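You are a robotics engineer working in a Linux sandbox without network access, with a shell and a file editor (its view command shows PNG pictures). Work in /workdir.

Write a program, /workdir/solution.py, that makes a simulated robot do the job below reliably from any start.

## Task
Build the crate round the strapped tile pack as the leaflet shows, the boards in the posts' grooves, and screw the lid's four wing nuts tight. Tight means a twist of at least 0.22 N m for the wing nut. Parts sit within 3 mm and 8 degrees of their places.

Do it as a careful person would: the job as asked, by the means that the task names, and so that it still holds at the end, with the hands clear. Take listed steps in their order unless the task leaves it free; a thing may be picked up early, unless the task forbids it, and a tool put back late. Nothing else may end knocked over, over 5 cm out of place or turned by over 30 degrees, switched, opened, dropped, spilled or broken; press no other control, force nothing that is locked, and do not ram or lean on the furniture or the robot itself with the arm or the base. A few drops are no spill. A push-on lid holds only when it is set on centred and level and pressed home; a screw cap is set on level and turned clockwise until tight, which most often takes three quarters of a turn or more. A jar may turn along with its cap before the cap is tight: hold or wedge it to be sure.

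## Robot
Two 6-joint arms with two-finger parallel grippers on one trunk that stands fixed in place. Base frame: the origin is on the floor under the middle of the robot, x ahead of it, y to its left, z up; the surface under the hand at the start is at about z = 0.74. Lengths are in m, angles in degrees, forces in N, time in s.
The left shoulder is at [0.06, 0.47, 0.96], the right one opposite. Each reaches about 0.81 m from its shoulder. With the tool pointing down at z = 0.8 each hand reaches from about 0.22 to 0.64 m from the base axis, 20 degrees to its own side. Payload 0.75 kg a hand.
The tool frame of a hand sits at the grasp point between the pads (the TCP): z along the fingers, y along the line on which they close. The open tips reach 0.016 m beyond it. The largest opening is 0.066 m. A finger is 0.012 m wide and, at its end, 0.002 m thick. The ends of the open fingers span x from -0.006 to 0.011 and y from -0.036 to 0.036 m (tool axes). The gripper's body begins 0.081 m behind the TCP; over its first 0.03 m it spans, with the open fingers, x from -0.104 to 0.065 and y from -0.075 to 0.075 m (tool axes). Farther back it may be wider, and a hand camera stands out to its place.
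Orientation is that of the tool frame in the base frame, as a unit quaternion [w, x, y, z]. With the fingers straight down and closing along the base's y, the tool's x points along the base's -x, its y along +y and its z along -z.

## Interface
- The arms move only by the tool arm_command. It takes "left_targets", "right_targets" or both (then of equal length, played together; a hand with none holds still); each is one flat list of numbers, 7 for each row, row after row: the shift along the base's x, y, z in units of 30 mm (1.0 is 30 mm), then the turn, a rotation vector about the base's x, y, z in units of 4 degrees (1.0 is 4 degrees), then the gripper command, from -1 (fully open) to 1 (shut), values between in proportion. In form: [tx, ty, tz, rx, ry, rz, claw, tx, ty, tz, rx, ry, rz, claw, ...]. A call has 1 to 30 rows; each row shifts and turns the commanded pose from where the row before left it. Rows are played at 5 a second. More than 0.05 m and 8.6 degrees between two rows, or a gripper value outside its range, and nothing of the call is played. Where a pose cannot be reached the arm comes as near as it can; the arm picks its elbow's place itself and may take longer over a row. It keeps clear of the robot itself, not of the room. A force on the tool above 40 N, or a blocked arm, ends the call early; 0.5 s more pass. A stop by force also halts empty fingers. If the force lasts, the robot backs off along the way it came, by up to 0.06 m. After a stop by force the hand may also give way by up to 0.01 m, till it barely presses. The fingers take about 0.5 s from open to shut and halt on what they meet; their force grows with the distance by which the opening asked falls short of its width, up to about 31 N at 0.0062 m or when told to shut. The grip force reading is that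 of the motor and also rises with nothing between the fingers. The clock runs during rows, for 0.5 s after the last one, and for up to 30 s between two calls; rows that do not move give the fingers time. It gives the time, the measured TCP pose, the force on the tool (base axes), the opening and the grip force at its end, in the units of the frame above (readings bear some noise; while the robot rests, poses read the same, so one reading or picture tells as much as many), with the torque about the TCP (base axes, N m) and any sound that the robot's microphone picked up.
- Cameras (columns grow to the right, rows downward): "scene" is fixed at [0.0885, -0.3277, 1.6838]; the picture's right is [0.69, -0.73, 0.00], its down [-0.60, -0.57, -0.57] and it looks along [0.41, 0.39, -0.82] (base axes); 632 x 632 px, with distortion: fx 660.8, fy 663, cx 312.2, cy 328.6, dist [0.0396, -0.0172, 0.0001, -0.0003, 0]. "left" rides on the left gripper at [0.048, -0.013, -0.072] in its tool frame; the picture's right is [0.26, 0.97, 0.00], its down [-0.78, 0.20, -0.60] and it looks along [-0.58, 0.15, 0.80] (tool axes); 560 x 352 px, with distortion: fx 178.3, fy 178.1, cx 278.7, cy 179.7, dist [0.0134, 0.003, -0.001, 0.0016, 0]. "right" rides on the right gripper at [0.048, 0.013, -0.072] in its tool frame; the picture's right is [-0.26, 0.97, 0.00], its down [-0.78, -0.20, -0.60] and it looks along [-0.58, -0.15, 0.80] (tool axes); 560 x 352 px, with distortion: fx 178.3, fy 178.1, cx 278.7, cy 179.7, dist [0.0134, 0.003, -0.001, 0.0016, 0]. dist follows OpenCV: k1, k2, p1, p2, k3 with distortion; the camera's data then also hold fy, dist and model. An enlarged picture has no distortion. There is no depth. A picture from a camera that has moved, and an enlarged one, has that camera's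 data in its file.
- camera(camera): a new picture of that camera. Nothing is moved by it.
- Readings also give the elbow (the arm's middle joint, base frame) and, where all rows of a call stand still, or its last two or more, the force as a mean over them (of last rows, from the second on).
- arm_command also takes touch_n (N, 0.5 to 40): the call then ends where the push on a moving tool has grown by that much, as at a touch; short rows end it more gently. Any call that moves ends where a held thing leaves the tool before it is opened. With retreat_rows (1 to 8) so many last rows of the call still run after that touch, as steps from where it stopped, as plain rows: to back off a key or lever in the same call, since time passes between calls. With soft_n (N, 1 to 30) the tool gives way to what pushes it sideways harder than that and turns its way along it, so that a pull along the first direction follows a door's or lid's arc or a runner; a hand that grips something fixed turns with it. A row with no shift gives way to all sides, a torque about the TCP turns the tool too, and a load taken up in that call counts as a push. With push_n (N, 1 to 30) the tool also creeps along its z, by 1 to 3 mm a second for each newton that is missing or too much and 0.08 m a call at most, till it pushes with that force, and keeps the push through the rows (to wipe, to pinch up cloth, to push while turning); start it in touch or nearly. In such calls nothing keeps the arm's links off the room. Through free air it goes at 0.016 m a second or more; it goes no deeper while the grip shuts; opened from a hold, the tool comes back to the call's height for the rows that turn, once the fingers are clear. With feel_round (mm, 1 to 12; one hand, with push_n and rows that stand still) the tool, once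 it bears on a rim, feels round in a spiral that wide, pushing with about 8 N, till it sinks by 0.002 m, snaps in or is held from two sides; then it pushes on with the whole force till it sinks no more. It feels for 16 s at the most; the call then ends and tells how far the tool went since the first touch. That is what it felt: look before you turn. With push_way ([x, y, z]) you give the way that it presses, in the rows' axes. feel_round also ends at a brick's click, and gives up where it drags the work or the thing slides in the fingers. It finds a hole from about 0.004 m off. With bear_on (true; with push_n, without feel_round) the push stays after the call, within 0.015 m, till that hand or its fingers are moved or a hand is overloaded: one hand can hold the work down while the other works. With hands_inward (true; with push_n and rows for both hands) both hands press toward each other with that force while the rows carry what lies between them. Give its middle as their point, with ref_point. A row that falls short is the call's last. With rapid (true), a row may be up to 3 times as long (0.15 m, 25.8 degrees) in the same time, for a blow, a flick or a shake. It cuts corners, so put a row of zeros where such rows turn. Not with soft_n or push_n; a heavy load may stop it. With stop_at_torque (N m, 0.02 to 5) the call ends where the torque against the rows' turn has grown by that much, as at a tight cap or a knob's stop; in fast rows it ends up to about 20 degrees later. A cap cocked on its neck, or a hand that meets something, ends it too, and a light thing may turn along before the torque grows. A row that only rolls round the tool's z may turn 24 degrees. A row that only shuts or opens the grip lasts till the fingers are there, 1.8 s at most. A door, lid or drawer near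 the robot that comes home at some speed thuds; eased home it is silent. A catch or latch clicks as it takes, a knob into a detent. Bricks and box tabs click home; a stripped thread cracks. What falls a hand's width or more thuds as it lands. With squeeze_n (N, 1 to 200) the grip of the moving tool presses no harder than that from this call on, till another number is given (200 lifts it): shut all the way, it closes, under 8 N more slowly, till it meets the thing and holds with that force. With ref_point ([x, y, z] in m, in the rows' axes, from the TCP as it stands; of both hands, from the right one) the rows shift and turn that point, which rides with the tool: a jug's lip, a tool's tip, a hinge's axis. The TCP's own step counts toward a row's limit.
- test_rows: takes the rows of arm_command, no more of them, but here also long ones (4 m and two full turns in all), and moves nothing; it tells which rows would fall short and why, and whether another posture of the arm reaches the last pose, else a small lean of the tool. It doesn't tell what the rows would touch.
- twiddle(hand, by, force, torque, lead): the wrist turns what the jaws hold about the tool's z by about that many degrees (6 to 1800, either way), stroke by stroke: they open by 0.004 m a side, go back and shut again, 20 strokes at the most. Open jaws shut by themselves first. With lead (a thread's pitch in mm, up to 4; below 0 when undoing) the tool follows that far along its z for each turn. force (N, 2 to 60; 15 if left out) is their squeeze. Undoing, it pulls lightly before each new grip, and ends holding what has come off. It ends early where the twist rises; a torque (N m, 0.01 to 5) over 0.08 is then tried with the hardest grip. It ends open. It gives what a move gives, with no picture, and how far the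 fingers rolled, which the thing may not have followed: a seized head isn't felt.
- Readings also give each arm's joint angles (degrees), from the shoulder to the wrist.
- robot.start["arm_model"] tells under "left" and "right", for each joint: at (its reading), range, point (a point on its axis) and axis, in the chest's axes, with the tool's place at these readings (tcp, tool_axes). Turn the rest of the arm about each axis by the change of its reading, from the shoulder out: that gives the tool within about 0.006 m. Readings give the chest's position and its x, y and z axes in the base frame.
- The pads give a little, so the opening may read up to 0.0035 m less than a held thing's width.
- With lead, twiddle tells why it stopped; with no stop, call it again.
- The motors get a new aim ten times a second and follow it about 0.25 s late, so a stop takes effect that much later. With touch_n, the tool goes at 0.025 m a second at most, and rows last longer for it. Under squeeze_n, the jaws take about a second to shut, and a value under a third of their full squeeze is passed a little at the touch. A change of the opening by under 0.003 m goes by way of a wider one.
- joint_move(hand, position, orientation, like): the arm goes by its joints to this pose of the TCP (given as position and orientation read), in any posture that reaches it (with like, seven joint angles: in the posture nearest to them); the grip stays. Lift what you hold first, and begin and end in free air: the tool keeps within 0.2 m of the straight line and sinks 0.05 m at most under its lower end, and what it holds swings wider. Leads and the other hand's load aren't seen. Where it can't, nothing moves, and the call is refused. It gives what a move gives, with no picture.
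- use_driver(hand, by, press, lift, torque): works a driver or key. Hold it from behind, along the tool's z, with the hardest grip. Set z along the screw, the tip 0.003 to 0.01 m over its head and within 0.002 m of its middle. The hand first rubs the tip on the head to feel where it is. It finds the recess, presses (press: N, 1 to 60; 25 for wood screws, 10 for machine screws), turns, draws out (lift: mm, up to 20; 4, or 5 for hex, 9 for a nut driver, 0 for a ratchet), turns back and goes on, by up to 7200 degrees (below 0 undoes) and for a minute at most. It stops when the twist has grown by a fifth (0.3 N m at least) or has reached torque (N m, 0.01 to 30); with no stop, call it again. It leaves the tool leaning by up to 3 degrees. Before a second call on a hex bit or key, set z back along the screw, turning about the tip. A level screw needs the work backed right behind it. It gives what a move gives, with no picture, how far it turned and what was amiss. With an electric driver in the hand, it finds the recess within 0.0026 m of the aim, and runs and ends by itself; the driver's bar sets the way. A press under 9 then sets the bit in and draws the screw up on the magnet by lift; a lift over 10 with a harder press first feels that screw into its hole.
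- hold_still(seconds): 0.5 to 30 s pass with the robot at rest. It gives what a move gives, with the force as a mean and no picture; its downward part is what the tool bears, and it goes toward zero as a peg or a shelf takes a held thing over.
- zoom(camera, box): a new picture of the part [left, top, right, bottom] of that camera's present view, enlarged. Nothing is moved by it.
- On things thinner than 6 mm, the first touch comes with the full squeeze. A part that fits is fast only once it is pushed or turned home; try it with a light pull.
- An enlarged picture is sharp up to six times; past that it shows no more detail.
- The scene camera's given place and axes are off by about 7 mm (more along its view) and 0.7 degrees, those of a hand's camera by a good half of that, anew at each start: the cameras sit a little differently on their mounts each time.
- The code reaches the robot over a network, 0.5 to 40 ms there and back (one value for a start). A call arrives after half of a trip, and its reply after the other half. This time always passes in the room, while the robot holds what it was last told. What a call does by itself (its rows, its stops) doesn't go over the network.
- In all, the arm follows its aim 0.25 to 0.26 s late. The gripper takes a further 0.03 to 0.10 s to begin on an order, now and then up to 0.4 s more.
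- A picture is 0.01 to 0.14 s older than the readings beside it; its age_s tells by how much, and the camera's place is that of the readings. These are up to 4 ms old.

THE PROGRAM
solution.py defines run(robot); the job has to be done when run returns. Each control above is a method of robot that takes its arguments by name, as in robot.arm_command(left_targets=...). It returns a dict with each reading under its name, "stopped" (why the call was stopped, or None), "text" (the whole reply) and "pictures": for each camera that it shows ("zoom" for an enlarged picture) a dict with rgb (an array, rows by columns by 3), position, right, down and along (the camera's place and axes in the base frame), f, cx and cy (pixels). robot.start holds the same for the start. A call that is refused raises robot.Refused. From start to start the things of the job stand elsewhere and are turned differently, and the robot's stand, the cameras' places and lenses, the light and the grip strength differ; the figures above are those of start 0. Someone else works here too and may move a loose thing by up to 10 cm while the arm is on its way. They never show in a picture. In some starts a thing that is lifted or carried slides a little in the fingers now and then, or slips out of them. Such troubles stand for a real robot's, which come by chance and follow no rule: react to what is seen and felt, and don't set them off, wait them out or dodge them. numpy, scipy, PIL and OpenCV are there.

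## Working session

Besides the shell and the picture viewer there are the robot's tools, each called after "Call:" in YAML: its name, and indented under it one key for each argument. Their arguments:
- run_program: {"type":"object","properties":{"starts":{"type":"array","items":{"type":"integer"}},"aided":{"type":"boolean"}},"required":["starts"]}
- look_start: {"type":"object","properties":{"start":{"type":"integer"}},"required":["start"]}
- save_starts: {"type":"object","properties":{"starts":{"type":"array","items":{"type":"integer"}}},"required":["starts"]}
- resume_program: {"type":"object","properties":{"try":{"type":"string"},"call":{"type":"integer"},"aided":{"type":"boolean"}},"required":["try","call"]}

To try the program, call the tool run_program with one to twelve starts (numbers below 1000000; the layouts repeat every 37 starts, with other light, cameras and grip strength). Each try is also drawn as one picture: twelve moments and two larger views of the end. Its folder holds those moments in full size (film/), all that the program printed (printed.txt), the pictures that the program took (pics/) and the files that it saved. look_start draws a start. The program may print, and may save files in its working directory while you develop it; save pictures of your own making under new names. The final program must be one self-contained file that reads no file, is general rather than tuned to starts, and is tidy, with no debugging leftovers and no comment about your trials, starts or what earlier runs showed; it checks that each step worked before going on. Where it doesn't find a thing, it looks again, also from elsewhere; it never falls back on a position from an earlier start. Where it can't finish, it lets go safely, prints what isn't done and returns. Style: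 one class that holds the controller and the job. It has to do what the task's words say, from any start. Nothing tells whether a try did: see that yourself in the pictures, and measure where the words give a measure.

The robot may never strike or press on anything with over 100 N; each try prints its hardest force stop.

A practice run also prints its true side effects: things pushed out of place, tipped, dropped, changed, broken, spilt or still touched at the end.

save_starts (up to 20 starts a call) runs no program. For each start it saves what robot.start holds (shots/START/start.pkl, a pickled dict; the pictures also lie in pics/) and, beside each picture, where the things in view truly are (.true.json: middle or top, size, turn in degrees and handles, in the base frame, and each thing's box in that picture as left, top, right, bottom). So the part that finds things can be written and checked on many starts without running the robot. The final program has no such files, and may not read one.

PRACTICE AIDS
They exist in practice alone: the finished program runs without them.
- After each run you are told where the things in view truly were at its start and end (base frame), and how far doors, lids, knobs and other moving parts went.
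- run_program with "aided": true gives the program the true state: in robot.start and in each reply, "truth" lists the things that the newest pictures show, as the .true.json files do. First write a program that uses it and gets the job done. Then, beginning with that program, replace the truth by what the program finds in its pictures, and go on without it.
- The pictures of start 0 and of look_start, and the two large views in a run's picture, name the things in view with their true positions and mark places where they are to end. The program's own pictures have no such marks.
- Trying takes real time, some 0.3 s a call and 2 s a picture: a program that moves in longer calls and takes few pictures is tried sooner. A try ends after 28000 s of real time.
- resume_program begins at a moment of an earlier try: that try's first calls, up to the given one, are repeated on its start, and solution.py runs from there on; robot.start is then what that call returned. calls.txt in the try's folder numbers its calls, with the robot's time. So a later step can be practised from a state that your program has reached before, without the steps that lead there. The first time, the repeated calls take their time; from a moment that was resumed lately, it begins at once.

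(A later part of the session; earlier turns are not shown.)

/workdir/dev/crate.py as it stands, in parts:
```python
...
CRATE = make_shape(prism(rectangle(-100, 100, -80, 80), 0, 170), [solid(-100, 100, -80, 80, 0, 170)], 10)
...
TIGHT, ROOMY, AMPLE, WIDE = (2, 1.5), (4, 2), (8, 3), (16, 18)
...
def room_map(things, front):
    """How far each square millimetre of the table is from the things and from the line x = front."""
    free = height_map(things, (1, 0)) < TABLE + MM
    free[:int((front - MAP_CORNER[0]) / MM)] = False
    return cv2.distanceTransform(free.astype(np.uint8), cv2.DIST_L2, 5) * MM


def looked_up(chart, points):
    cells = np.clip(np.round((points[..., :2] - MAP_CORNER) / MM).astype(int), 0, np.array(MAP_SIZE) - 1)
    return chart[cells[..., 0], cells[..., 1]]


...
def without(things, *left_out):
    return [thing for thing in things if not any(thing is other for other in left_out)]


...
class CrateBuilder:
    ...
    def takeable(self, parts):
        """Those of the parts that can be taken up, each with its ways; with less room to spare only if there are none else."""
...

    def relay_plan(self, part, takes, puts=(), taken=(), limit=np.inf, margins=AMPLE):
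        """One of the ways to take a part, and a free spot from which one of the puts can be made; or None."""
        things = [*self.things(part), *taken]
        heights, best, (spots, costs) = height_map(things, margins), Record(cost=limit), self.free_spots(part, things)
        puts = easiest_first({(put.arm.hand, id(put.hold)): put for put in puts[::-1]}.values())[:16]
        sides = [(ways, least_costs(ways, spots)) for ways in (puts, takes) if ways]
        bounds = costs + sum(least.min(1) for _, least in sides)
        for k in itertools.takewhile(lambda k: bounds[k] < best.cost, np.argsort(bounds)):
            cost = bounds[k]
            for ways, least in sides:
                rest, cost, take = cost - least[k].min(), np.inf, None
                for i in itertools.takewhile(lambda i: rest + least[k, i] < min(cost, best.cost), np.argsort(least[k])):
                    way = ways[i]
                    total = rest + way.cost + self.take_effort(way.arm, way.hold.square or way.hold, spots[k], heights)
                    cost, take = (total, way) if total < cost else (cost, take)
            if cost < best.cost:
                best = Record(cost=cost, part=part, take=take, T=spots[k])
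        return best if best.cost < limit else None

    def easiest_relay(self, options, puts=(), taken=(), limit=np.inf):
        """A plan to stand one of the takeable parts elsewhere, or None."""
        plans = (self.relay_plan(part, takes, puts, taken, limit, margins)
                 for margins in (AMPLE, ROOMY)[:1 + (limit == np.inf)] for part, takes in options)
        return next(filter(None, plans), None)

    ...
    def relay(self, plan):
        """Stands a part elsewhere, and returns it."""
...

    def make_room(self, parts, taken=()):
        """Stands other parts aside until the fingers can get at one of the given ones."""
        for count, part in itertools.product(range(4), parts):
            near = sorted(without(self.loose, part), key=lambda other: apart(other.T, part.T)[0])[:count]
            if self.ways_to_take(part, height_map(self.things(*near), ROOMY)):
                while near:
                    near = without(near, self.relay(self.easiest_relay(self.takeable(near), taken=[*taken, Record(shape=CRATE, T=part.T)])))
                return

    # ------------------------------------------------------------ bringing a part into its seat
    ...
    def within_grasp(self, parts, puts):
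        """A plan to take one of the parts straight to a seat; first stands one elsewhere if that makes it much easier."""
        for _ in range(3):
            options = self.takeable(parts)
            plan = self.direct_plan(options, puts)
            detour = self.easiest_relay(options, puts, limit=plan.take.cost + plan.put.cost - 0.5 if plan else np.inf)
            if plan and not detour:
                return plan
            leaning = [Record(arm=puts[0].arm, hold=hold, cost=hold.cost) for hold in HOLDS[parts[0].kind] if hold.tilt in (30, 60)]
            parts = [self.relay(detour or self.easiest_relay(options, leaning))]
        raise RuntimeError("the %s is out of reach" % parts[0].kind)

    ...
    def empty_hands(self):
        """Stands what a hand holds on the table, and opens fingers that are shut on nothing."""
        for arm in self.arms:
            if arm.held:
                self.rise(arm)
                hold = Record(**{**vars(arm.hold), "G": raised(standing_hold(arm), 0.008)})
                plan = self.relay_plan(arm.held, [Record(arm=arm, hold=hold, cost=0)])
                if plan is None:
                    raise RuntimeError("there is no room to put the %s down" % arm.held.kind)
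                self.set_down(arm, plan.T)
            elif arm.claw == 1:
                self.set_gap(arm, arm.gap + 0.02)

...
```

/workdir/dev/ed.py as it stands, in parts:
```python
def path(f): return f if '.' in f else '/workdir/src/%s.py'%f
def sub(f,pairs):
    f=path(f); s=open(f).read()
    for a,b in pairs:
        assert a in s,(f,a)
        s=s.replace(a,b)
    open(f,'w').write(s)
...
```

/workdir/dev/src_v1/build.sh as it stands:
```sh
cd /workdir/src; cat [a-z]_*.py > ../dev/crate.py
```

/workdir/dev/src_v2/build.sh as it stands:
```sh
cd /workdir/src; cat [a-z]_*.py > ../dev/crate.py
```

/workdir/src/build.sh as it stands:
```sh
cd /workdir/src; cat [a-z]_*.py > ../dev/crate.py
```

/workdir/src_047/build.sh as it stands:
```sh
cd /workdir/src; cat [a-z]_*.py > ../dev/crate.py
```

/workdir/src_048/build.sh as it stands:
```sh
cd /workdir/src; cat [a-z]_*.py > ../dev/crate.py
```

```bash
cd /workdir/src; cat e_control.py f_look.py
```

```text
# ---------------------------------------------------------------- the controller and the job

class CrateBuilder:
    """Controls the two arms and builds the crate. Poses are true ones in the base frame, unless named as read.

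    A step that goes wrong raises RuntimeError; the job then looks again and takes the step anew.
    """

    def __init__(self, robot):
        self.robot = robot
        self.arms = []
        for hand in HANDS:
            read = reading_pose(robot.start, hand)
            mount = inverse(read) @ picture_pose(robot.start["pictures"][hand])
            self.arms.append(Record(hand=hand, side=np.sign(SHOULDER[hand][1]), stand=pose(SHOULDER[hand]),
                                    offsets=np.zeros(6), stated_mount=mount, mount=mount, aim=read, aim_known=False,
                                    trim=np.zeros(6), claw=-1.0, held=None, grip=None, hold=None))
        self.arms[0].other, self.arms[1].other = self.arms[::-1]
        self.lenses = robot.start["pictures"]
        self.sightings = []
        self.base = Record(kind="base", shape=BASE, T=None)
        self.front = None
        self.lost = None
        self.slack = None
        self.seated = []
        self.loose = []
        self.mishaps = []
        self.fixtures = [Record(shape=PLATE, T=pose())]
        self.note(robot.start)

    # ------------------------------------------------------------ readings and plain motion

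    def note(self, reply):
        """Takes in the readings of a reply."""
        for arm in self.arms:
            arm.read = reading_joints(reply, arm.hand)
            arm.gap = reply[arm.hand + "_finger_gap"]
            arm.twist = -self.tool(arm)[:3, 2] @ reply[arm.hand + "_ft_torque"]
        return reply

    @staticmethod
    def joints(arm):
        return arm.read + arm.offsets

    def tool(self, arm):
        return tool_at(arm.stand, self.joints(arm))

    def send(self, moves, turn_limit=8.4 * DEG, **options):
        """Plays lists of aims, in read poses, for one or both arms, and returns why the robot stopped, if it did.

        At a stop the robot drops the aims of both arms.
        """
        arms = [arm for arm, _ in moves]
        last, steps = [arm.aim for arm in arms], []
        for k in range(max(len(aims) for _, aims in moves)):
            goals = [aims[min(k, len(aims) - 1)] for _, aims in moves]
            distance, angle = np.max([apart(a, b) for a, b in zip(last, goals)], axis=0)
            parts = int(max(distance / 0.049, angle / turn_limit)) + 1
            steps += [[between(a, b, (i + 1) / parts) for a, b in zip(last, goals)] for i in range(parts)]
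            last = goals
        for first in range(0, len(steps), 30):
            targets = {arm.hand + "_targets": [] for arm in arms}
            for step in steps[first:first + 30]:
                for arm, T in zip(arms, step):
                    turn = rotation_vector(T[:3, :3] @ arm.aim[:3, :3].T)
                    targets[arm.hand + "_targets"] += np.r_[(T - arm.aim)[:3, 3] / 0.03, turn / (4 * DEG), arm.claw].tolist()
                    arm.aim = T
            stopped = self.note(self.robot.arm_command(**targets, **options))["stopped"]
            if stopped:
                self.trace("stopped", stopped)
                for arm in self.arms:
                    arm.aim, arm.aim_known = self.aim_for(arm, self.joints(arm), 0), False
                return stopped
        return None

    @staticmethod
    def aim_for(arm, q, ways):
        """The aim that brings the joints to q when each comes there the given way."""
        sag, play = sag_and_play(q)
        return tool_at(pose(SHOULDER[arm.hand]), q - arm.offsets + arm.trim + sag + ways * play)

    def renew_aim(self, arm):
        """Sets the robot's aim outright, in free air, so that it is known again. Where that is refused, the estimate stays."""
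        aim = self.aim_for(arm, self.joints(arm), 0)
        turn = rotation_vector(aim[:3, :3])
        half = np.linalg.norm(turn) / 2
        with contextlib.suppress(self.robot.Refused):
            self.note(self.robot.joint_move(hand=arm.hand, position=aim[:3, 3].tolist(),
                                            orientation=np.r_[np.cos(half), unit(turn) * np.sin(half)].tolist(),
                                            like=np.insert(arm.read * JOINT_SIGNS[arm.hand] / DEG, 2, 0).tolist()))
            arm.aim, arm.aim_known = aim, True

    def follow(self, *paths, learn=0.5, **options):
        """Moves arms along paths of joint angles, with the aim led ahead against friction."""
        moves = []
        for arm, path in paths:
            path = np.vstack([self.joints(arm), path])
            steps = np.diff(path, axis=0)
            ways = np.sign(steps) * (np.abs(steps).sum(0) > 0.05 * DEG)
            for k in range(1, len(ways)):
                ways[k] = np.where(ways[k] == 0, ways[k - 1], ways[k])
            moves.append((arm, [self.aim_for(arm, q, way) for q, way in zip(path, np.vstack([ways[:1], ways]))]))
        stopped = self.send(moves, **options)
        for arm, path in paths:
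            if not stopped and arm.aim_known:
                arm.trim += learn * np.clip(path[-1] - self.joints(arm), -2 * DEG, 2 * DEG)
        return stopped

    def straight_path(self, arm, goal, step=0.025, start=None):
        start = self.tool(arm) if start is None else start
        distance, angle = apart(start, goal)
        count = int(np.ceil(max(distance / step, angle / (6.5 * DEG), 1e-3)))
        return [joints_for(arm.stand, between(start, goal, (k + 1) / count)) for k in range(count)]

    @staticmethod
    def joint_path(arm, start, goal, step):
        poses = [tool_at(arm.stand, q) for q in np.linspace(start, goal, 9)]
        distance, angle = np.max([apart(a, b) for a, b in zip(poses, poses[1:])], axis=0) * 8
        return list(np.linspace(start, goal, int(np.ceil(max(distance, angle * 0.32, abs(goal - start)[2] * 0.25) / step)) + 1)[1:])

    def slide(self, arm, goal, step=0.004, learn=0.0):
        """Moves the tool straight to a near goal; returns how far above it the tool has stayed."""
        self.follow((arm, self.straight_path(arm, goal, step)), learn=learn)
        return (self.tool(arm) - goal)[2, 3]

    def come_over(self, arm, goal, points=((0, 0, 0),), tolerance=0.6 * MM, tries=10):
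        """Comes down on the goal in free air, again and again, until the tool's points are on their plumb lines.

        Each time every joint first backs off through its play, so that it answers to a small correction.
        """
        distance, angle = apart(self.tool(arm), goal)
        if distance > 0.015 or angle > 2 * DEG:
            self.slide(arm, raised(goal, 0.009), 0.012, 0.8)
        trim, misses = arm.trim.copy(), 0
        for attempt in range(tries):
            stop = raised(goal, 0.003 * (attempt == 0 and distance > 0.008))
            q = joints_for(arm.stand, stop)
            way = q - joints_for(arm.stand, raised(stop, 0.005))
            ways = np.where(np.abs(way) > 0.02 * DEG, np.sign(way), 1)
            way = ways * np.maximum(np.abs(way), 0.12 * DEG)
            cycle = ((1, -1), (1.6, -1.1), (1.6, -1.1), (1.6, 0.8), (0.8, 1), (0, 1))
            stopped = self.send([(arm, [self.aim_for(arm, q - back * way, lead * ways) for back, lead in cycle])])
            errors, allowed = apply(goal, points) - apply(self.tool(arm), points), tolerance * (1 + attempt / tries)
            misses += bool(stopped) or np.abs(errors).max() > 0.012
            if misses > 3:
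                arm.trim = trim
                raise RuntimeError("the %s arm has met something" % arm.hand)
            if stopped:
                self.renew_aim(arm)
                continue
            arm.trim += np.clip(q - self.joints(arm), -2 * DEG, 2 * DEG) * max(0.35, 1 / (1 + attempt))
            self.trace("over", errors, pose_change(inverse(goal) @ self.tool(arm))[3:])
            if np.hypot(*errors.T[:2]).max() < allowed and np.abs(errors[:, 2]).max() < 1.5 * MM + allowed:
                return

    def set_gap(self, arm, gap, **options):
        arm.claw = claw_for(gap)
        self.send([(arm, [arm.aim])], **options)

    def roll(self, arm, angle, step=8 * DEG, **options):
        """Turns the tool about its own axis; returns why the robot stopped, if it did."""
        step = step if arm.aim_known else min(step, 8 * DEG)
        angles = np.linspace(0, angle, int(abs(angle) / step) + 2)[1:]
        return self.send([(arm, [arm.aim @ pose(R=turn_z(a)) for a in angles])], 23 * DEG, **options)

    # ------------------------------------------------------------ moving among the things on the table

    def things(self, *left_out):
        """All that is known to stand on the table, but for the given things and those in a hand."""
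        crate = [] if self.base.T is None else [self.base, *built_on(self.base.T, self.seated)]
        return without(crate + self.fixtures + self.loose, *left_out, *(arm.held for arm in self.arms))

    @staticmethod
    def reach(arm, T):
        q = joints_for(arm.stand, T)
        return q if within_reach(q) else None

    @staticmethod
    def load_points(arm):
        return None if arm.held is None else apply(arm.grip, arm.held.shape.points)

    def lifted(self, arm, q, height):
        """Joint angles that have the tool that much higher: straight up while the elbow stays bent, then by the shoulder."""
        T = tool_at(arm.stand, q)
        for straight in np.linspace(height, 0, 7):
            higher = self.reach(arm, raised(T, straight)) if straight else q.copy()
            if higher is not None and (higher[2] > BENT or not straight):
                higher[1] -= (height - straight) / max(np.hypot(*(T - arm.stand)[:2, 3]), 0.2)
                return higher

    def rise(self, arm):
        """Goes straight up until the hand and its load are well above all that stands near, or the other arm is in the way."""
        start = self.joints(arm)
        height = rise_to_clear(height_map(self.things(), WIDE), arm_points(arm.stand, start, arm.gap, self.load_points(arm)))
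        if height > 0:
            path = (self.lifted(arm, start, h) for h in np.linspace(0, height + 0.004, int(height / 0.012) + 3)[1:])
            path = list(itertools.takewhile(lambda q: self.keeps_apart(arm, q), path))
            if path:
                self.follow((arm, path), learn=0)

    def keeps_apart(self, arm, q, least=0.008):
        """Whether the arm with these joint angles has that much room from the other one, or else hardly less than now."""
        others = arm_balls(arm.other.stand, self.joints(arm.other))
        now, then = (room_between(arm_balls(arm.stand, angles), others) for angles in (self.joints(arm), q))
        return then > min(least, now - 0.005)

    def route(self, arm, end, least=0.008):
        """Joint angles by way of which the arm gets past the other arm and over the things, and down to the end; or None."""
        start, load, heights = self.joints(arm), self.load_points(arm), height_map(self.things(), WIDE)
        ends = [(q, arm_points(arm.stand, q, arm.gap, load)) for q in (start, end)]
        near = apart(tool_at(arm.stand, start), tool_at(arm.stand, end))[0] < 0.06
        for level in [0] * int(near) + list(np.arange(0.86, 1.1, 0.03)):
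            rises = [max(0, level - points[:, 2].min(), rise_to_clear(heights, points)) for _, points in ends]
            high = [self.lifted(arm, q, rise) for (q, _), rise in zip(ends, rises)]
            corners = [start, *high, *(self.lifted(arm, end, h) for h in np.arange(rises[1] - 0.04, 0.01, -0.04)), end]
            legs = [self.joint_path(arm, a, b, 0.014) for a, b in zip(corners, corners[1:])]
            if (all(rise_to_clear(heights, arm_points(arm.stand, q, arm.gap, load)) < (-0.02 if level else 0.004) for q in legs[1])
                    and all(self.keeps_apart(arm, q, least) for leg in legs for q in leg)):
                return corners
        return None

    def travel(self, arm, goal, other_yields=True):
        """Takes the tool to a goal in free air. The joints' friction can set off the force stop; it then goes on more slowly."""
        column = swept_balls(arm, [raised(goal, height) for height in (-0.06, 0, 0.06)])
        if other_yields and room_between(column, arm_balls(arm.other.stand, self.joints(arm.other))) < 0.025:
            self.send_away(arm.other)
        for step in (0.018, 0.014, 0.01, 0.01, 0.01) if burdened(arm) else (0.028 if arm.held else 0.04, 0.018, 0.012):
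            self.rise(arm)
            if not arm.aim_known:
                self.renew_aim(arm)
            end = joints_for(arm.stand, goal)
            corners = self.route(arm, end)
            if corners is None and other_yields:
                self.send_away(arm.other)
            for least in (0.008, 0, -0.006, -0.012):
                corners = corners or self.route(arm, end, least)
            if corners is None:
                raise RuntimeError("no free way for the %s arm" % arm.hand)
            legs = [self.joint_path(arm, a, b, step) for a, b in zip(corners, corners[1:])]
            path = [q for leg in legs if leg for q in leg + leg[-1:]]
            if not path or not self.follow((arm, path)):
                return
            if arm.held:
                self.load(arm)
            if end[2] - self.joints(arm)[2] > 10 * DEG:
                self.tuck_in(arm)
        raise RuntimeError("the %s arm was stopped on its way" % arm.hand)

    def tuck_in(self, arm):
        """Bends a stretched arm one joint at a time, since friction in shoulder and elbow at once reads as a great force."""
        heights = height_map(self.things(), WIDE)
        for change in np.array([(0, -8, 0, 0, 8, 0), (0, 0, 12, 0, -12, 0)]) * DEG:
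            if not arm.aim_known:
                self.renew_aim(arm)
            q = self.joints(arm) + change
            points = arm_points(arm.stand, q, arm.gap, self.load_points(arm))
            if within_reach(q) and self.keeps_apart(arm, q) and rise_to_clear(heights, points) < 0.01:
                self.follow((arm, self.joint_path(arm, self.joints(arm), q, 0.012)), learn=0)

    @staticmethod
    def parking_pose(arm):
        return pointing([0.3, 0.5 * arm.side, 1.08], 7 * DEG * arm.side, 0)

    def parked(self, arm):
        return apart(self.tool(arm), self.parking_pose(arm))[0] < 0.05

    def park(self, arm, **options):
        if not self.parked(arm):
            self.travel(arm, self.parking_pose(arm), **options)

    def send_away(self, arm):
        """Parks an arm that is in the other one's way, if need be after the other one."""
        try:
            self.park(arm, other_yields=False)
        except RuntimeError:
            self.park(arm.other, other_yields=False)
            self.park(arm, other_yields=False)

    # ------------------------------------------------------------ cameras and calibration

    def camera(self, arm):
        return self.tool(arm) @ arm.mount

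    def screens(self):
        """The grippers, which hide parts of every picture."""
        return [Record(shape=gripper_shape(round(arm.gap / MM)), T=self.tool(arm)) for arm in self.arms]

    def snap(self, arm, points, margin=0.01, most=4.0, doubt=None):
        """A picture that covers the points, enlarged up to so many times, from an arm's camera or else the scene camera."""
        name = arm.hand if arm else "scene"
        lens = self.lenses[name]
        camera = self.camera(arm) if arm else picture_pose(lens)
        size, local = np.array(lens["rgb"].shape[1::-1]), apply(inverse(camera), points)
        depth = np.maximum(local[:, 2:], 0.02)
        low = np.clip(((local[:, :2] - margin) / depth).min(0) * lens["f"] + [lens["cx"], lens["cy"]], 0, size)
        high = np.clip(((local[:, :2] + margin) / depth).max(0) * lens["f"] + [lens["cx"], lens["cy"]], 0, size)
        half = size * np.clip(((high - low) / size).max(), 1 / most, 1) / 2
        middle = np.clip((low + high) / 2, half, size - half)
        box = [int(v) for v in np.round(np.r_[middle - half, middle + half])]
        return make_view(self.robot.zoom(camera=name, box=box)["pictures"]["zoom"], camera, self.screens(), doubt)

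    @staticmethod
    def viewpoint(arm, eye, target, roll=0.0, off_axis=12 * DEG, aside=0.0):
        """Tool pose that has the camera at the eye and the target in the part of its picture above the fingers."""
        way = unit(np.asarray(target, float) - eye)
        outward = np.asarray(eye)[:2] - arm.stand[:2, 3]
        level = turn_z(np.arctan2(outward[1], outward[0]) + np.pi / 2)[:, 0]
        side = unit(level - way * (level @ way))
        R = np.array([np.cross(side, way), side, way]).T @ turn_z(roll) @ rotation([aside, 0, 0]) @ turn_y(off_axis)
        return pose(eye - R @ arm.mount[:3, 3], R)

    def look_down(self, arm, place, radius, height=0.38, swing=0.0):
        """A picture of a round patch of the table, from as nearly above it as the arm reaches, or from one side."""
        target = np.r_[place[:2], TABLE + 0.03]
        outward = unit((target - arm.stand[:3, 3]) * [1, 1, 0])
        for back in np.arange(0, 0.6, 0.02):
            eye = target + UP * height - back * outward + swing * np.cross(UP, outward)
            goal = self.viewpoint(arm, eye, target, off_axis=9 * DEG)
            q = self.reach(arm, goal)
            if q is not None and q[2] > BENT and abs(goal[1, 3]) < 0.56:
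                self.travel(arm, goal)
                return self.snap(arm, target + radius * np.array([turn_z(k * np.pi / 4)[0] for k in range(8)]), 0)
        return None

    def scan_for_base(self):
        """Finds the base roughly, with the scene camera or else with those of the hands."""
        area, kind = np.array([[0.2, -0.35], [0.8, 0.35]]), KINDS["base"]
        views = (self.look_down(arm, (x, y), 0.24, 0.42) for x in (0.48, 0.36, 0.6) for y in (0.04, -0.08, 0.16) for arm in self.arms)
        for view in filter(None, itertools.chain([self.snap(None, box_corners((0.17, -0.3, TABLE), (0.75, 0.3, 0.8)))], views)):
            for fit in find_parts(view, kind, 1, area, slack=5):
                if fit.score > kind.least:
                    self.base.T = levelled(fit.T)
                    return
        raise RuntimeError("the crate's base is not to be seen")

    def sight_base(self, arm, margin):
        """Finds the base in a picture of the hand's camera and keeps the sighting for the calibration."""
        view = self.snap(arm, apply(self.base.T, BASE.corners), margin, 6)
        radius = int(view.focal * 1.5 * margin / np.linalg.norm((view.camera - self.base.T)[:3, 3])) + 5
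        fits = [fit_shape([view], BASE, T, spread_of(20, 20, 6, 6), (9, 5, 2.5, 1.2, 0.6))
                for T in slid_poses(view, BASE, self.base.T, radius)]
        best = max(fits, key=lambda fit: fit.score, default=None)
        self.trace("sight", view, best)
        if best is None or best.score < 0.48 or best.count < 300:
            return False
        doubt = np.linalg.inv(best.information) * 4 + np.diag(spread_of(0.2, 0.2, 0.04, 0.04)) ** 2
        self.sightings.append(Record(arm=arm, read=arm.read, M=inverse(view.camera) @ best.T,
                                     weight=np.linalg.cholesky(np.linalg.inv(doubt)).T))
        return True

    def calibrate(self):
        """Fits each arm's joint offsets, camera mount and stand, and the base's place, to the sightings of the base.

        Returns how far each sighting is from agreeing, in its own standard deviations.
        """
        middle = pose(BASE.centre)
        own_spread = np.r_[np.full(6, 2.5 * DEG), spread_of(3, 6, 0.35, 0.35), spread_of(3, 2, 0.35, 0.01)]
        spread = np.r_[own_spread, own_spread, 0.05, 0.05, 0.2]

        def settings(x, arm):
            own = x[:18] if arm is self.arms[0] else x[18:36]
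            return own[:6], arm.stated_mount @ small_pose(own[6:12]), pose(SHOULDER[arm.hand]) @ small_pose(own[12:])

        def base_at(x):
            return self.base.T @ pose([*x[36:38], 0], turn_z(x[38]))

        def misfit(x):
            errors, T = [], base_at(x) @ middle
            for sighting in self.sightings:
                offsets, mount, stand = settings(x, sighting.arm)
                seen = tool_at(stand, sighting.read + offsets) @ mount @ sighting.M @ middle
                errors.append(sighting.weight @ pose_change(inverse(seen) @ T))
            return np.array(errors)

        x = np.zeros(len(spread))
        for round_ in range(6):
            errors = misfit(x)
            trust = 1 / np.sqrt(1 + (errors ** 2).sum(1, keepdims=True) / 30) if round_ > 1 else 1
            J = np.array([((misfit(x + step) - errors) * trust).ravel() for step in np.eye(len(x)) * 1e-6]).T / 1e-6
            x -= np.linalg.solve(J.T @ J + np.diag(spread ** -2), J.T @ (errors * trust).ravel() + x / spread ** 2)
        errors = np.linalg.norm(misfit(x), axis=1)
        for arm in self.arms:
            arm.offsets, arm.mount, arm.stand = settings(x, arm)
        self.base.T = base_at(x)
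        return errors

    def learn_arms(self):
        """Looks at the base from many postures of each arm, to learn where its camera and fingers truly are."""
        postures = [(0, 0.36, 1.17, 0), (-22, 0.3, 1.22, 35), (-20, 0.45, 1.1, 75), (0, 0.24, 1.08, 30), (22, 0.32, 1.2, -20),
                    (18, 0.44, 1.09, -70), (0, 0.41, 1.21, -45), (0, 0.46, 1.08, 5), (-28, 0.38, 1.08, -15), (26, 0.38, 1.07, 40)]
        self.sightings = []
        for arm in self.arms:
            found = 0
            for swing, radius, height, roll in postures:
                way = self.base.T[:2, 3] - arm.stand[:2, 3]
                eye = np.r_[arm.stand[:2, 3] + radius * turn_z(arm.side * swing * DEG)[:2, :2] @ unit(way), height]
                goal = self.viewpoint(arm, eye, self.base.T[:3, 3] + 0.05 * UP, arm.side * roll * DEG, 18 * DEG)
                if self.reach(arm, goal) is not None:
                    self.travel(arm, goal)
                    if self.sight_base(arm, 0.05 if found < 2 else 0.02):
                        found += 1
                        errors = self.calibrate()
            self.park(arm)
            self.trace("calibrated", arm, found, errors)
            if found < 5 or np.sort(errors)[-2] > 8:
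                raise RuntimeError("the %s arm's sightings of the base do not agree" % arm.hand)

    # ------------------------------------------------------------ finding the parts

    def missing(self, name):
        return KINDS[name].number - sum(part.kind == name for part in self.loose + self.seated)

    def all_found(self):
        return not any(map(self.missing, HOLDS))

    def take_stock(self, arm, place, radius=0.15, height=0.38, swing=0.0, level=None):
        """Looks at a patch of the table, and adds the missing parts that an enlarged picture bears out.

        They are looked for on the table and in the racks, or else on that level above the table.
        """
        view = None if self.all_found() else self.look_down(arm, place, radius, height, swing)
        for name in filter(self.missing, HOLDS if view else ()):
            kind = KINDS[name] if level is None else Record(**{**vars(KINDS[name]), "foot": level})
            known = [thing for thing in self.things() if thing.shape is not RACK and (kind.foot < 0.1 or thing.T[2, 3] > TABLE + 0.136)]
            guesses = find_parts(view, kind, self.missing(name) + 1, WORK_AREA, known)
            for guess in itertools.takewhile(lambda _: self.missing(name), guesses):
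                close, others = self.snap(arm, apply(guess.T, kind.shape.corners), 0.01, 6), self.things() + without(guesses, guess)
                fit = closest_fit(close, KINDS[name], [guess.T], others, (2, 1, 0.5))
                self.trace("stock", name, guess, close, fit, others)
                if fit.score > kind.least and fit.weakest > 0.18 and fit.count > 0.2 * len(kind.shape.points):
                    self.loose.append(Record(kind=name, shape=fit.shape, T=levelled(fit.T, kind.foot), score=fit.score))
                    if kind.foot and level is None:
                        self.fixtures.append(Record(shape=RACK, T=levelled(fit.T)))

    def survey(self):
        """Looks the table over, again from other sides while parts are missing."""
        if len(self.fixtures) == 1:
            view = self.snap(None, box_corners((0.55, -0.35, TABLE), (1.0, 0.45, 1.0)))
            leaflets = find_parts(view, KINDS["leaflet"], 1, np.array([[0.45, -0.4], [1.0, 0.45]]), slack=3)
            self.fixtures += [Record(shape=fit.shape, T=levelled(fit.T)) for fit in leaflets]
        places = ((0.54, 0.26), (0.35, 0.24), (0.3, 0.04), (0.5, 0.04), (0.7, 0.2), (0.7, 0.44), (0.5, 0.48), (0.3, 0.44), (0.42, 0.64))
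        for (height, swing, shift), arm in itertools.product(((0.38, 0, 0), (0.33, 0.08, 0.07), (0.33, -0.08, -0.07)), self.arms):
            for x, y in places:
                self.take_stock(arm, (x, (y + shift) * arm.side), 0.15, height, swing)
            self.park(arm)
        if not self.all_found():
            raise RuntimeError("not all parts are to be seen: " + ", ".join(filter(self.missing, HOLDS)))

    def find_front(self):
        """Finds the table's front edge: the first long straight edge between the parts and the robot."""
        view = self.look_down(self.arms[0], (0.3, 0.0), 0.17)
        self.front = min(apply(thing.T, thing.shape.corners)[:, 0].min() for thing in [self.base, *self.loose])
        strip = from_above(view, view.lab, TABLE, np.array([0.15, -0.1]), 2 * MM, (int((self.front - 0.15) / (2 * MM)), 100))
        edges = np.flatnonzero(np.median(np.linalg.norm(gradients(strip)[0], axis=2), axis=0) > 1.5)
        if len(edges):
            self.front = 0.15 + 2 * MM * edges[-1]
        self.trace("front", self.front)

    def find_crate(self):
        """Finds the crate, as far as it is built, after it has been pushed or moved."""
        kind = make_kind(self.crate_shape(self.seated), 1, 180, 2.5, 0.33, heading=yaw_of(self.base.T))
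        place = self.base.T[:2, 3]
        for swing, arm in itertools.product((0, 0.08, -0.08), self.arms[::1 if place[1] > 0 else -1]):
            self.park(arm.other)
            view = None if arm.held else self.look_down(arm, place, 0.22, 0.45, swing)
            for fit in find_parts(view, kind, 1, place + [[-0.13], [0.13]], slack=2) if view else ():
                self.trace("refit", view, self.base, fit, ())
                if fit.score > kind.least:
                    self.base.T, self.lost = levelled(fit.T), None
                    return
        raise RuntimeError("the crate is not to be seen")

    def search(self):
        """Looks for what was lost round the place where it was last seen, on each level that it may stand on, then all over."""
        place, levels = self.lost.T[:2, 3], [None]
        if "board" in self.lost.kind:
            levels.insert(int(self.lost.T[2, 3] > TABLE + 4 * MM), 0.0)
        if np.linalg.norm(place - self.base.T[:2, 3]) < 0.13 and self.seated:
            levels.append((LID_SPOTS if self.lost.kind == "nut" else PACK_SPOTS)[0][2, 3])
        for swing, level in itertools.product((0, 0.08, -0.08), levels):
            self.take_stock(self.arms[int(place[1] < 0)], place, 0.18, 0.38, swing, level)
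        if not self.all_found():
            self.survey()
        self.lost = None

    def trace(self, *what):
        pass
```

```bash
cd /workdir/dev; cat dry2.py t_f.py devc.py mk.py whole.py
```

```text
"""dry runs with set-down noise and one thing moved by someone else: python3 dry2.py seeds..."""
from dry import *
import dry
class Dry2(Dry):
    def set_down(c,arm,T):
        part=arm.held; super().set_down(arm,T)
        part.T=part.T@pose(np.r_[c.rng.normal(0,2,2),0]*MM,turn_z(c.rng.normal(0,3)*DEG))
    def grasp(c,arm,part,hold):
        if part is c.victim:
            c.victim=None; room=room_map(c.things(part),c.front); near=lambda T:min(np.hypot(*(T[:2,3]-s[:2])) for s in SHOULDER.values())
            for _ in range(200):
                T=pose(c.rng.uniform(0.03,0.1)*turn_z(c.rng.uniform(0,7))[0])@part.T@pose(R=turn_z(c.rng.uniform(-0.4,0.4)))
                if looked_up(room,spread_on_table(np.array([*T[:2,3],yaw_of(T)]),footprint(part.shape))).min()>0.015 and near(T)<max(0.66,near(part.T)) and T[1,3]>-0.57:
                    part.T=T; c.out.append('MOVED:'+part.kind); c.lose(part,'moved')
        return super().grasp(arm,part,hold)
    def search(c): c.loose.append(c.lost); c.lost=None
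def one(s):
    rng=np.random.default_rng(s); c=make(s%37); c.__class__=Dry2; c.out=[]; c.minq=99; c.minroom=1; c.rng=rng
    for k,r in (('lid',0.13),('post',0.05),('short board',0.07),('nut',0.05)):
      while c.missing(k):
        T=on_table(rng.uniform(c.front+0.04,0.66),rng.uniform(-0.52,-0.02),rng.uniform(0,6))
        if np.hypot(*(T[:2,3]-SHOULDER['right'][:2]))<0.68 and looked_up(room_map(c.things(),c.front),T[:3,3])>r: c.loose.append(Record(kind=k,shape=KINDS[k].shape,T=T))
    for p in c.loose+[c.base]: p.T=p.T@pose(np.r_[rng.normal(0,1,2),0]*MM)
    c.front+=rng.uniform(-0.03,0.015)
    kind=rng.choice(['nut','nut','lid','lid','pack','post']); c.victim=rng.choice([p for p in c.loose if p.kind==kind])
    t=time.time(); c.build(); tr=[o for o in c.out if 'TROUBLE' in o and 'moved' not in o]
    short='%d(%d) n%d minq %.0f room %.0f %.0fs relays %d'%(s,s%37,len(c.seated),c.minq,c.minroom/MM,time.time()-t,sum(o[:2]=='r:' for o in c.out))
    if len(c.seated)<18: pickle.dump({k:v for k,v in vars(c).items() if k!='robot'},open('/tmp/fail%d.pkl'%s,'wb'))
    return short+(' '+' '.join(o for o in c.out if 'moved' not in o)[-260:] if tr or os.environ.get('V') else '')
if __name__=='__main__':
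    import multiprocessing as mp
    with mp.Pool(2) as p:
        for o in p.imap(one,map(int,sys.argv[1:])): print(o,flush=True)
from dry2 import *
def get(s):
    c=Dry2.__new__(Dry2); vars(c).update(pickle.load(open('/tmp/fail%d.pkl'%s,'rb'))); c.robot=Counting(Fake())
    for p in c.seated: p.place=p.place and min((s for _,ss in STEPS for s in ss if s.kind==p.kind),key=lambda s:np.linalg.norm((s.poses[0]-p.seat)[:3,3]))
    return c
if __name__=='__main__':
  ims=[]
  for s in map(int,sys.argv[1:]):
    c=get(s); seats=next(c.free_seats(ss) for _,ss in STEPS if c.free_seats(ss)); seats=[x for x in seats if x.kind==seats[0].kind]
    parts=[p for p in c.loose if p.kind==seats[0].kind]; puts=c.ways_to_seat(seats)
    print(s,'front %.3f'%c.front,'base',f1(c.base.T[:2,3]/MM),seats[0].kind,'puts',[(p.arm.hand[0],p.hold.tilt,round(p.cost,1)) for p in puts[:6]])
    for p in parts: print('  ',f1(p.T[:3,3]/MM),[[(w.arm.hand[0],w.hold.tilt,round(w.cost,1)) for w in c.ways_to_take(p,height_map(c.things(),m))[:2]] for m in (ROOMY,TIGHT)])
    ims.append(label(mapim(c),str(s)))
  save('a.png',ims,2)
from exp import *
import os,sys
class Counting:
    def __init__(s,robot,n=0): s._r=robot; s.n=n; s.start=robot.start; s.Refused=robot.Refused; s.time=robot.start['time']; s.last=robot.start
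    def __getattr__(s,k):
        f=getattr(s._r,k)
        def g(*a,**kw):
            s.n+=1; r=f(*a,**kw); s.time=r.get('time',s.time); s.last=r if 'left_contact_force' in r else s.last; s.truth=r.get('truth') or getattr(s,'truth',None); return r
        return g
def dump(c):
    os.makedirs('ck',exist_ok=True)
    pickle.dump({k:v for k,v in vars(c).items() if k not in('robot','log')},open('ck/%d.pkl'%c.robot.n,'wb'))
def load(cls,robot,path):
    c=cls.__new__(cls); vars(c).update(pickle.load(open(path,'rb'))); c.robot=Counting(robot,int(os.path.basename(path)[:-4]))
    c.base.shape=BASE
    for p in c.seated: p.place=p.place and min((s for _,ss in STEPS for s in ss if s.kind==p.kind),key=lambda s:np.linalg.norm((s.poses[0]-p.seat)[:3,3]))
    for p in c.loose+c.seated: p.shape=KINDS[p.kind].shape
    return c
def f1(x): return np.array2string(np.asarray(x,float),precision=1,suppress_small=True,separator=' ').replace('\n','')
def pc(A,B):
    x=pose_change(inverse(A)@B); return f1(x[:3]/MM)+f1(x[3:]/DEG)
class Dev(CrateBuilder):
    pics=True; keep=False
    def say(c,*a,loud=False):
        open('log.txt','a').write(' '.join(map(str,['%d %.0fs'%(c.robot.n,c.robot.time),*a]))+'\n')
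        if loud: print('%d %.0fs'%(c.robot.n,c.robot.time),*a,flush=True)
    def shot(c,tag,ims,n=2):
        if c.pics:
            os.makedirs('dbg',exist_ok=True); save('dbg/%04d_%s.jpg'%(c.robot.n,tag),ims,n)
    def trace(c,tag,*a):
        if tag=='calibrated': c.say(a[0].hand,a[1],'err max %.1f'%a[2].max())
        elif tag=='survey': pickle.dump([slim(v) for v in a[0] if v],open('survey%d.pkl'%c.robot.n,'wb'))
        elif tag=='over': c.say('  over',f1(a[0]/MM),f1(a[1]/DEG))
        elif tag=='refit':
            v,part,fit,others=a; c.say('refit',part.kind,pc(part.T,fit.T),'%.2f/%.2f/%d'%(fit.score,fit.weakest,fit.count)); c.shot(tag,[draw(v,fit.shape,fit.T,others=others)],1)
        elif tag=='grip':
            v,arm,fit=a; c.say('grip',arm.hand,pc(c.load(arm).T,fit.T),'%.2f/%.2f/%d'%(fit.score,fit.weakest,fit.count)); c.shot(tag,[draw(v,fit.shape,fit.T)],1)
        elif tag=='measure':
            fits,things,others,views,arm=a
            if c.keep or fits[1].shape.high[2]<0.035: os.makedirs('ms',exist_ok=True); pickle.dump(dict(things=things,others=others,views=[slim(v) for v in views],tool=c.tool(arm),hold=arm.hold),open('ms/%d.pkl'%c.robot.n,'wb'))
            c.say('measure',' | '.join(pc(t.T,f.T)+' %.2f/%d'%(f.score,f.count) for f,t in zip(fits,things)),'cam',pc(c.camera(c.arms[0]) if apart(c.camera(c.arms[0]),fits[0].views[-1].camera)[0]<0.05 else c.camera(c.arms[1]),fits[0].views[-1].camera))
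            ims=[]
            if c.pics:
                for v in fits[0].views:
                    im=v.rgb.copy()
                    for k,f in enumerate(fits): draw(v,f.shape,f.T,im,[(0,255,255),(0,255,0),(255,0,255),(255,0,255)][min(k,3)],others=[*others,*fits[:k],*fits[k+1:]])
                    ims.append(im)
            c.shot(tag,ims)
        elif tag=='seated': c.say('seated',pc(a[1],a[0].T),'%.2f'%a[0].score)
        elif tag in('align','grasp','shut','down'): c.say(tag,f1(np.asarray(a[0])/MM))
        elif tag=='pull': c.say('pull',' '.join('%.0f'%(100*t) for t in a[0][1:]))
        elif tag=='sight': pass
        elif tag=='stock':
            name,guess,close,fit,others=a; c.say('stock',name,f1([*fit.T[:2,3]/MM,yaw_of(fit.T)/DEG]),'wide %.2f/%.2f close %.2f/%.2f n %.2f'%(guess.score,guess.weakest,fit.score,fit.weakest,fit.count/len(fit.shape.points)))
            os.makedirs('st',exist_ok=True); pickle.dump(dict(name=name,guess=Record(T=guess.T,score=guess.score),close=slim(close),T=fit.T,score=fit.score,weakest=fit.weakest,n=fit.count/len(fit.shape.points),others=others),open('st/%d.pkl'%c.robot.n,'wb'))
        elif tag=='plan':
            p=a[0]; dump(c); c.say('PLAN',p.part.kind,p.put.arm.hand,'tilt',p.put.hold.tilt,f1(p.put.S[:3,3]/MM),'from',f1(p.part.T[:2,3]/MM),'short %.0f cost %.1f'%(p.put.short/MM,p.cost))
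        elif tag=='relay':
            p=a[0]; dump(c); c.say('RELAY',p.part.kind,p.take.arm.hand,'tilt',p.take.hold.tilt,f1(p.part.T[:2,3]/MM),f1(p.T[:2,3]/MM),'cost %.1f'%p.cost)
        elif tag=='station':
            w,pins=a; dump(c); c.say('STATION',*[f1([*T[:2,3]/MM,yaw_of(T)/DEG]) for T in (w.path[0],w.path[-1])],'cost %.1f'%w.cost,[p.kind for p in w.hits],[(p.hold.corner,'%.1f'%p.cost) for p in pins or []],'front %.3f'%c.front)
        elif tag=='stroke':
            arm,put,st=a; c.say('stroke',f1((c.tool(arm)[:3,3]-apply(c.base.T,put.S[:3,3]))/MM),'q5 %.0f twist %.2f gap %.1f'%(arm.read[5]/DEG,arm.twist,arm.gap/MM),'Fo',c.robot.last[arm.other.hand+'_contact_force'],(st or '')[:60])
        elif tag=='trouble':
            import traceback; c.say('TROUBLE',a[0],[f.name for f in traceback.extract_tb(a[0].__traceback__)][1:],loud=True)
        else: c.say(tag,*a)
def begin(robot,cls=Dev):
    if robot.start['time']>0: return load(cls,robot,open('/workdir/dev/resume.txt').read().strip())
    return cls(Counting(robot))
"""mk.py [runfile]: solution.py = crate.py + logging subclass + run, in one file"""
import re,sys,subprocess
subprocess.run(['sh','/workdir/src/build.sh'])
def body(f): return ''.join(l for l in open('/workdir/dev/'+f) if not re.match(r'from (crate|aid|exp|devc) import|import sys; sys.path',l))
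crate=open('/workdir/dev/crate.py').read()
crate=crate[:crate.index('def run(robot):')]
open('/workdir/solution.py','w').write(crate+body('aid.py')+body('exp.py')+body('devc.py')+body(sys.argv[1] if len(sys.argv)>1 else 'whole.py'))
import sys; sys.path.insert(0,'/workdir/dev')
from devc import *
def run(robot):
    c=begin(robot); t=time.process_time()
    try: c.build()
    finally:
        dump(c); c.say('seated',len(c.seated),'cpu %.0f'%(time.process_time()-t),loud=True)
```

```bash
cd /workdir/dev; sh ../src/build.sh; ls /tmp/fail*.pkl; OMP_NUM_THREADS=1 timeout 560 python3 dry2.py $(seq 0 110) > dry2_a.txt 2>&1; grep -c n18 dry2_a.txt; grep -v n18 dry2_a.txt | cut -c1-330
```

```text
/tmp/fail36.pkl
/tmp/fail38.pkl
86
38(1) n13 minq 44 room 19 10s relays 3 the next part into reach ['fill_seat', 'within_grasp', 'relay']] TROUBLE[there is no way to bring the next part into reach ['fill_seat', 'within_grasp', 'relay']] TROUBLE[there is no way to bring the next part into reach ['fill_seat', 'within_grasp', 'relay']]
```

```bash
cd /workdir/dev; grep TROUBLE dry2_a.txt | cut -c1-200 | head; V=1 OMP_NUM_THREADS=1 python3 dry2.py 38 | cut -c1-300; python3 t_f.py 38
```

```text
38(1) n13 minq 44 room 19 10s relays 3 the next part into reach ['fill_seat', 'within_grasp', 'relay']] TROUBLE[there is no way to bring the next part into reach ['fill_seat', 'within_grasp', 'relay']
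38(1) n13 minq 44 room 19 10s relays 3 the next part into reach ['fill_seat', 'within_grasp', 'relay']] TROUBLE[there is no way to bring the next part into reach ['fill_seat', 'within_grasp', 'relay']] TROUBLE[there is no way to bring the next part into reach ['fill_seat', 'within_grasp', 'relay']]
Not done: the lid, the wing nuts, because there is no way to bring the next part into reach.
38 front 0.170 base [323.9 136.9] lid puts [('l', 0, np.float64(0.0)), ('l', 0, np.float64(0.0)), ('l', 0, np.float64(0.0)), ('l', 0, np.float64(0.0)), ('l', 10, np.float64(0.4)), ('l', 10, np.float64(0.4))]
   [ 670.2 -331.3  740. ] [[('r', 20, np.float64(0.9)), ('r', -20, np.float64(1.2))], [('r', 20, np.float64(0.9)), ('r', -20, np.float64(1.2))]]
```

View /workdir/dev/a.png

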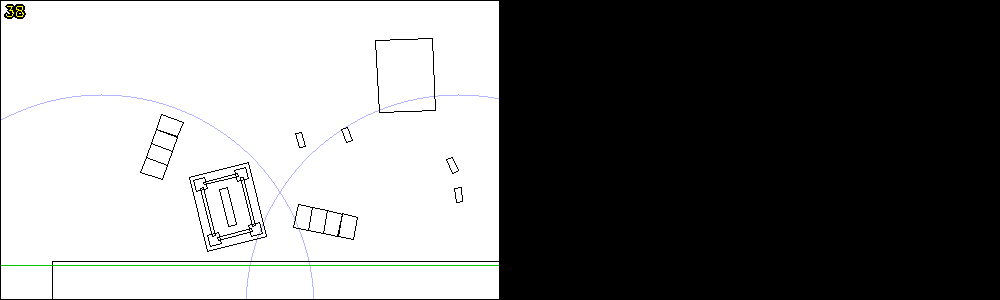

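```bash
cd /workdir/dev; cat ed.py; cat > /tmp/e1.py <<'EOF'
import sys; sys.path.insert(0,'/workdir/dev')
from ed import *
sub('g_handle',[
('''    def relay_plan(self, part, takes, puts=(), taken=(), limit=np.inf, margins=AMPLE):
        """One of the ways to take a part, and a free spot from which one of the puts can be made; or None."""
        things = [*self.things(part), *taken]
''','''    def relay_plan(self, part, takes, things, puts=(), limit=np.inf, margins=AMPLE):
        """One of the ways to take a part, and a spot among the things from which one of the puts can be made; or None."""
'''),
('''    def easiest_relay(self, options, puts=(), taken=(), limit=np.inf):
        """A plan to stand one of the takeable parts elsewhere, or None."""
        plans = (self.relay_plan(part, takes, puts, taken, limit, margins)
''','''    def easiest_relay(self, options, puts=(), taken=(), ignored=(), limit=np.inf):
        """A plan to stand one of the takeable parts elsewhere, off the taken spots but maybe on ignored parts; or None."""
        plans = (self.relay_plan(part, takes, [*self.things(part, *ignored), *taken], puts, limit, margins)
'''),
('''    def make_room(self, parts, taken=()):
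''','''    def stand_aside(self, parts, taken):
        while parts:
            parts = without(parts, self.relay(self.easiest_relay(self.takeable(parts), taken=taken)))

    def make_room(self, parts, taken=()):
'''),
('''                while near:
                    near = without(near, self.relay(self.easiest_relay(self.takeable(near), taken=[*taken, Record(shape=CRATE, T=part.T)])))
                return
''','''                self.stand_aside(near, [*taken, Record(shape=CRATE, T=part.T)])
                return

    def cleared_relay(self, options, puts):
        """A plan to stand a part where nuts have lain, which are first stood aside; or None."""
        nuts = without([part for part in self.loose if part.kind == "nut"], *(part for part, _ in options))
        plan = self.easiest_relay(options, puts, ignored=nuts)
        if plan:
            spot = Record(shape=plan.part.shape, T=plan.T)
            self.stand_aside([nut for nut in nuts if looked_up(room_map([spot], 0), nut.T[:3, 3]) < 0.04], [spot])
        return plan
'''),
])
sub('h_job',[
('''            parts = [self.relay(detour or self.easiest_relay(options, leaning))]
''','''            parts = [self.relay(detour or self.easiest_relay(options, leaning) or self.cleared_relay(options, puts))]
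'''),
('''self.relay_plan(arm.held, [Record(arm=arm, hold=hold, cost=0)])''','''self.relay_plan(arm.held, [Record(arm=arm, hold=hold, cost=0)], self.things())'''),
])
EOF
python3 /tmp/e1.py; sh ../src/build.sh; grep -n "relay_plan\|easiest_relay" crate.py dry*.py | cut -c1-170; V=1 OMP_NUM_THREADS=1 python3 dry2.py 38 1 36 | cut -c1-330
```

```text
def path(f): return f if '.' in f else '/workdir/src/%s.py'%f
def sub(f,pairs):
    f=path(f); s=open(f).read()
    for a,b in pairs:
        assert a in s,(f,a)
        s=s.replace(a,b)
    open(f,'w').write(s)
def cut(f,a,b,new):
    f=path(f); s=open(f).read(); i=s.index(a); j=len(s) if b is None else s.index(b,i)
    open(f,'w').write(s[:i]+new+s[j:])
crate.py:1457:    def relay_plan(self, part, takes, things, puts=(), limit=np.inf, margins=AMPLE):
crate.py:1475:    def easiest_relay(self, options, puts=(), taken=(), ignored=(), limit=np.inf):
crate.py:1477:        plans = (self.relay_plan(part, takes, [*self.things(part, *ignored), *taken], puts, limit, margins)
crate.py:1593:            parts = without(parts, self.relay(self.easiest_relay(self.takeable(parts), taken=taken)))
crate.py:1606:        plan = self.easiest_relay(options, puts, ignored=nuts)
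crate.py:1981:            parts = without(parts, self.relay(self.easiest_relay(self.takeable(parts), taken=taken)))
crate.py:1995:            detour = self.easiest_relay(options, puts, limit=plan.take.cost + plan.put.cost - 0.5 if plan else np.inf)
crate.py:1999:            parts = [self.relay(detour or self.easiest_relay(options, leaning) or self.cleared_relay(options, puts))]
crate.py:2031:                plan = self.relay_plan(arm.held, [Record(arm=arm, hold=hold, cost=0)], self.things())
38(1) n18 minq 42 room 19 13s relays 9 paL0 poL0 poL0 poL0 poL10 shL10 r:shR0 shL0 loL0 loL0 r:shR0 shL0 r:shR0 shL0 loL0 loL0 liR50(q38) MOVED:lid r:nuR10 r:liR20 liL20 r:nuR0 nuL0 r:nuR0 nuL0 r:nuR0 nuL0(t42) r:nuR0 nuL0
1(1) n18 minq 38 room 10 12s relays 8 paL0 poL0 poL0 poL0 poL10 MOVED:post poL-10 shL10 r:shR0 shL0 loL0 loL0 r:shR0 shL0 r:shR0 shL0 loL0 loL0 liR50(q38) r:nuR0 nuL0 r:nuR0 nuL0 r:nuR0 nuL0 r:nuR0 r:nuL0 nuL0
36(36) n18 minq 42 room 21 11s relays 7 r:poL0 paL30 poL0 poL10 poL30 r:poL40 poR-20 shR0 r:shR20^ shL20 loL0 loL-30 shR0 r:shR20^ shL20 loL10(as) loL30(as) liR20 nuR0 nuR0 r:nuR10^ nuL0 r:nuR10^ MOVED:nut r:nuR10^ nuL0
```

```bash
cd /workdir/dev; python3 mk.py whole.py; rm -rf ../src_050; cp -r ../src ../src_050; python3 -c "import ast;ast.parse(open('/workdir/solution.py').read())"; df -h /workdir | tail -1
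```

```text
/dev/vda        252G  8.0G   74G  10% /
```

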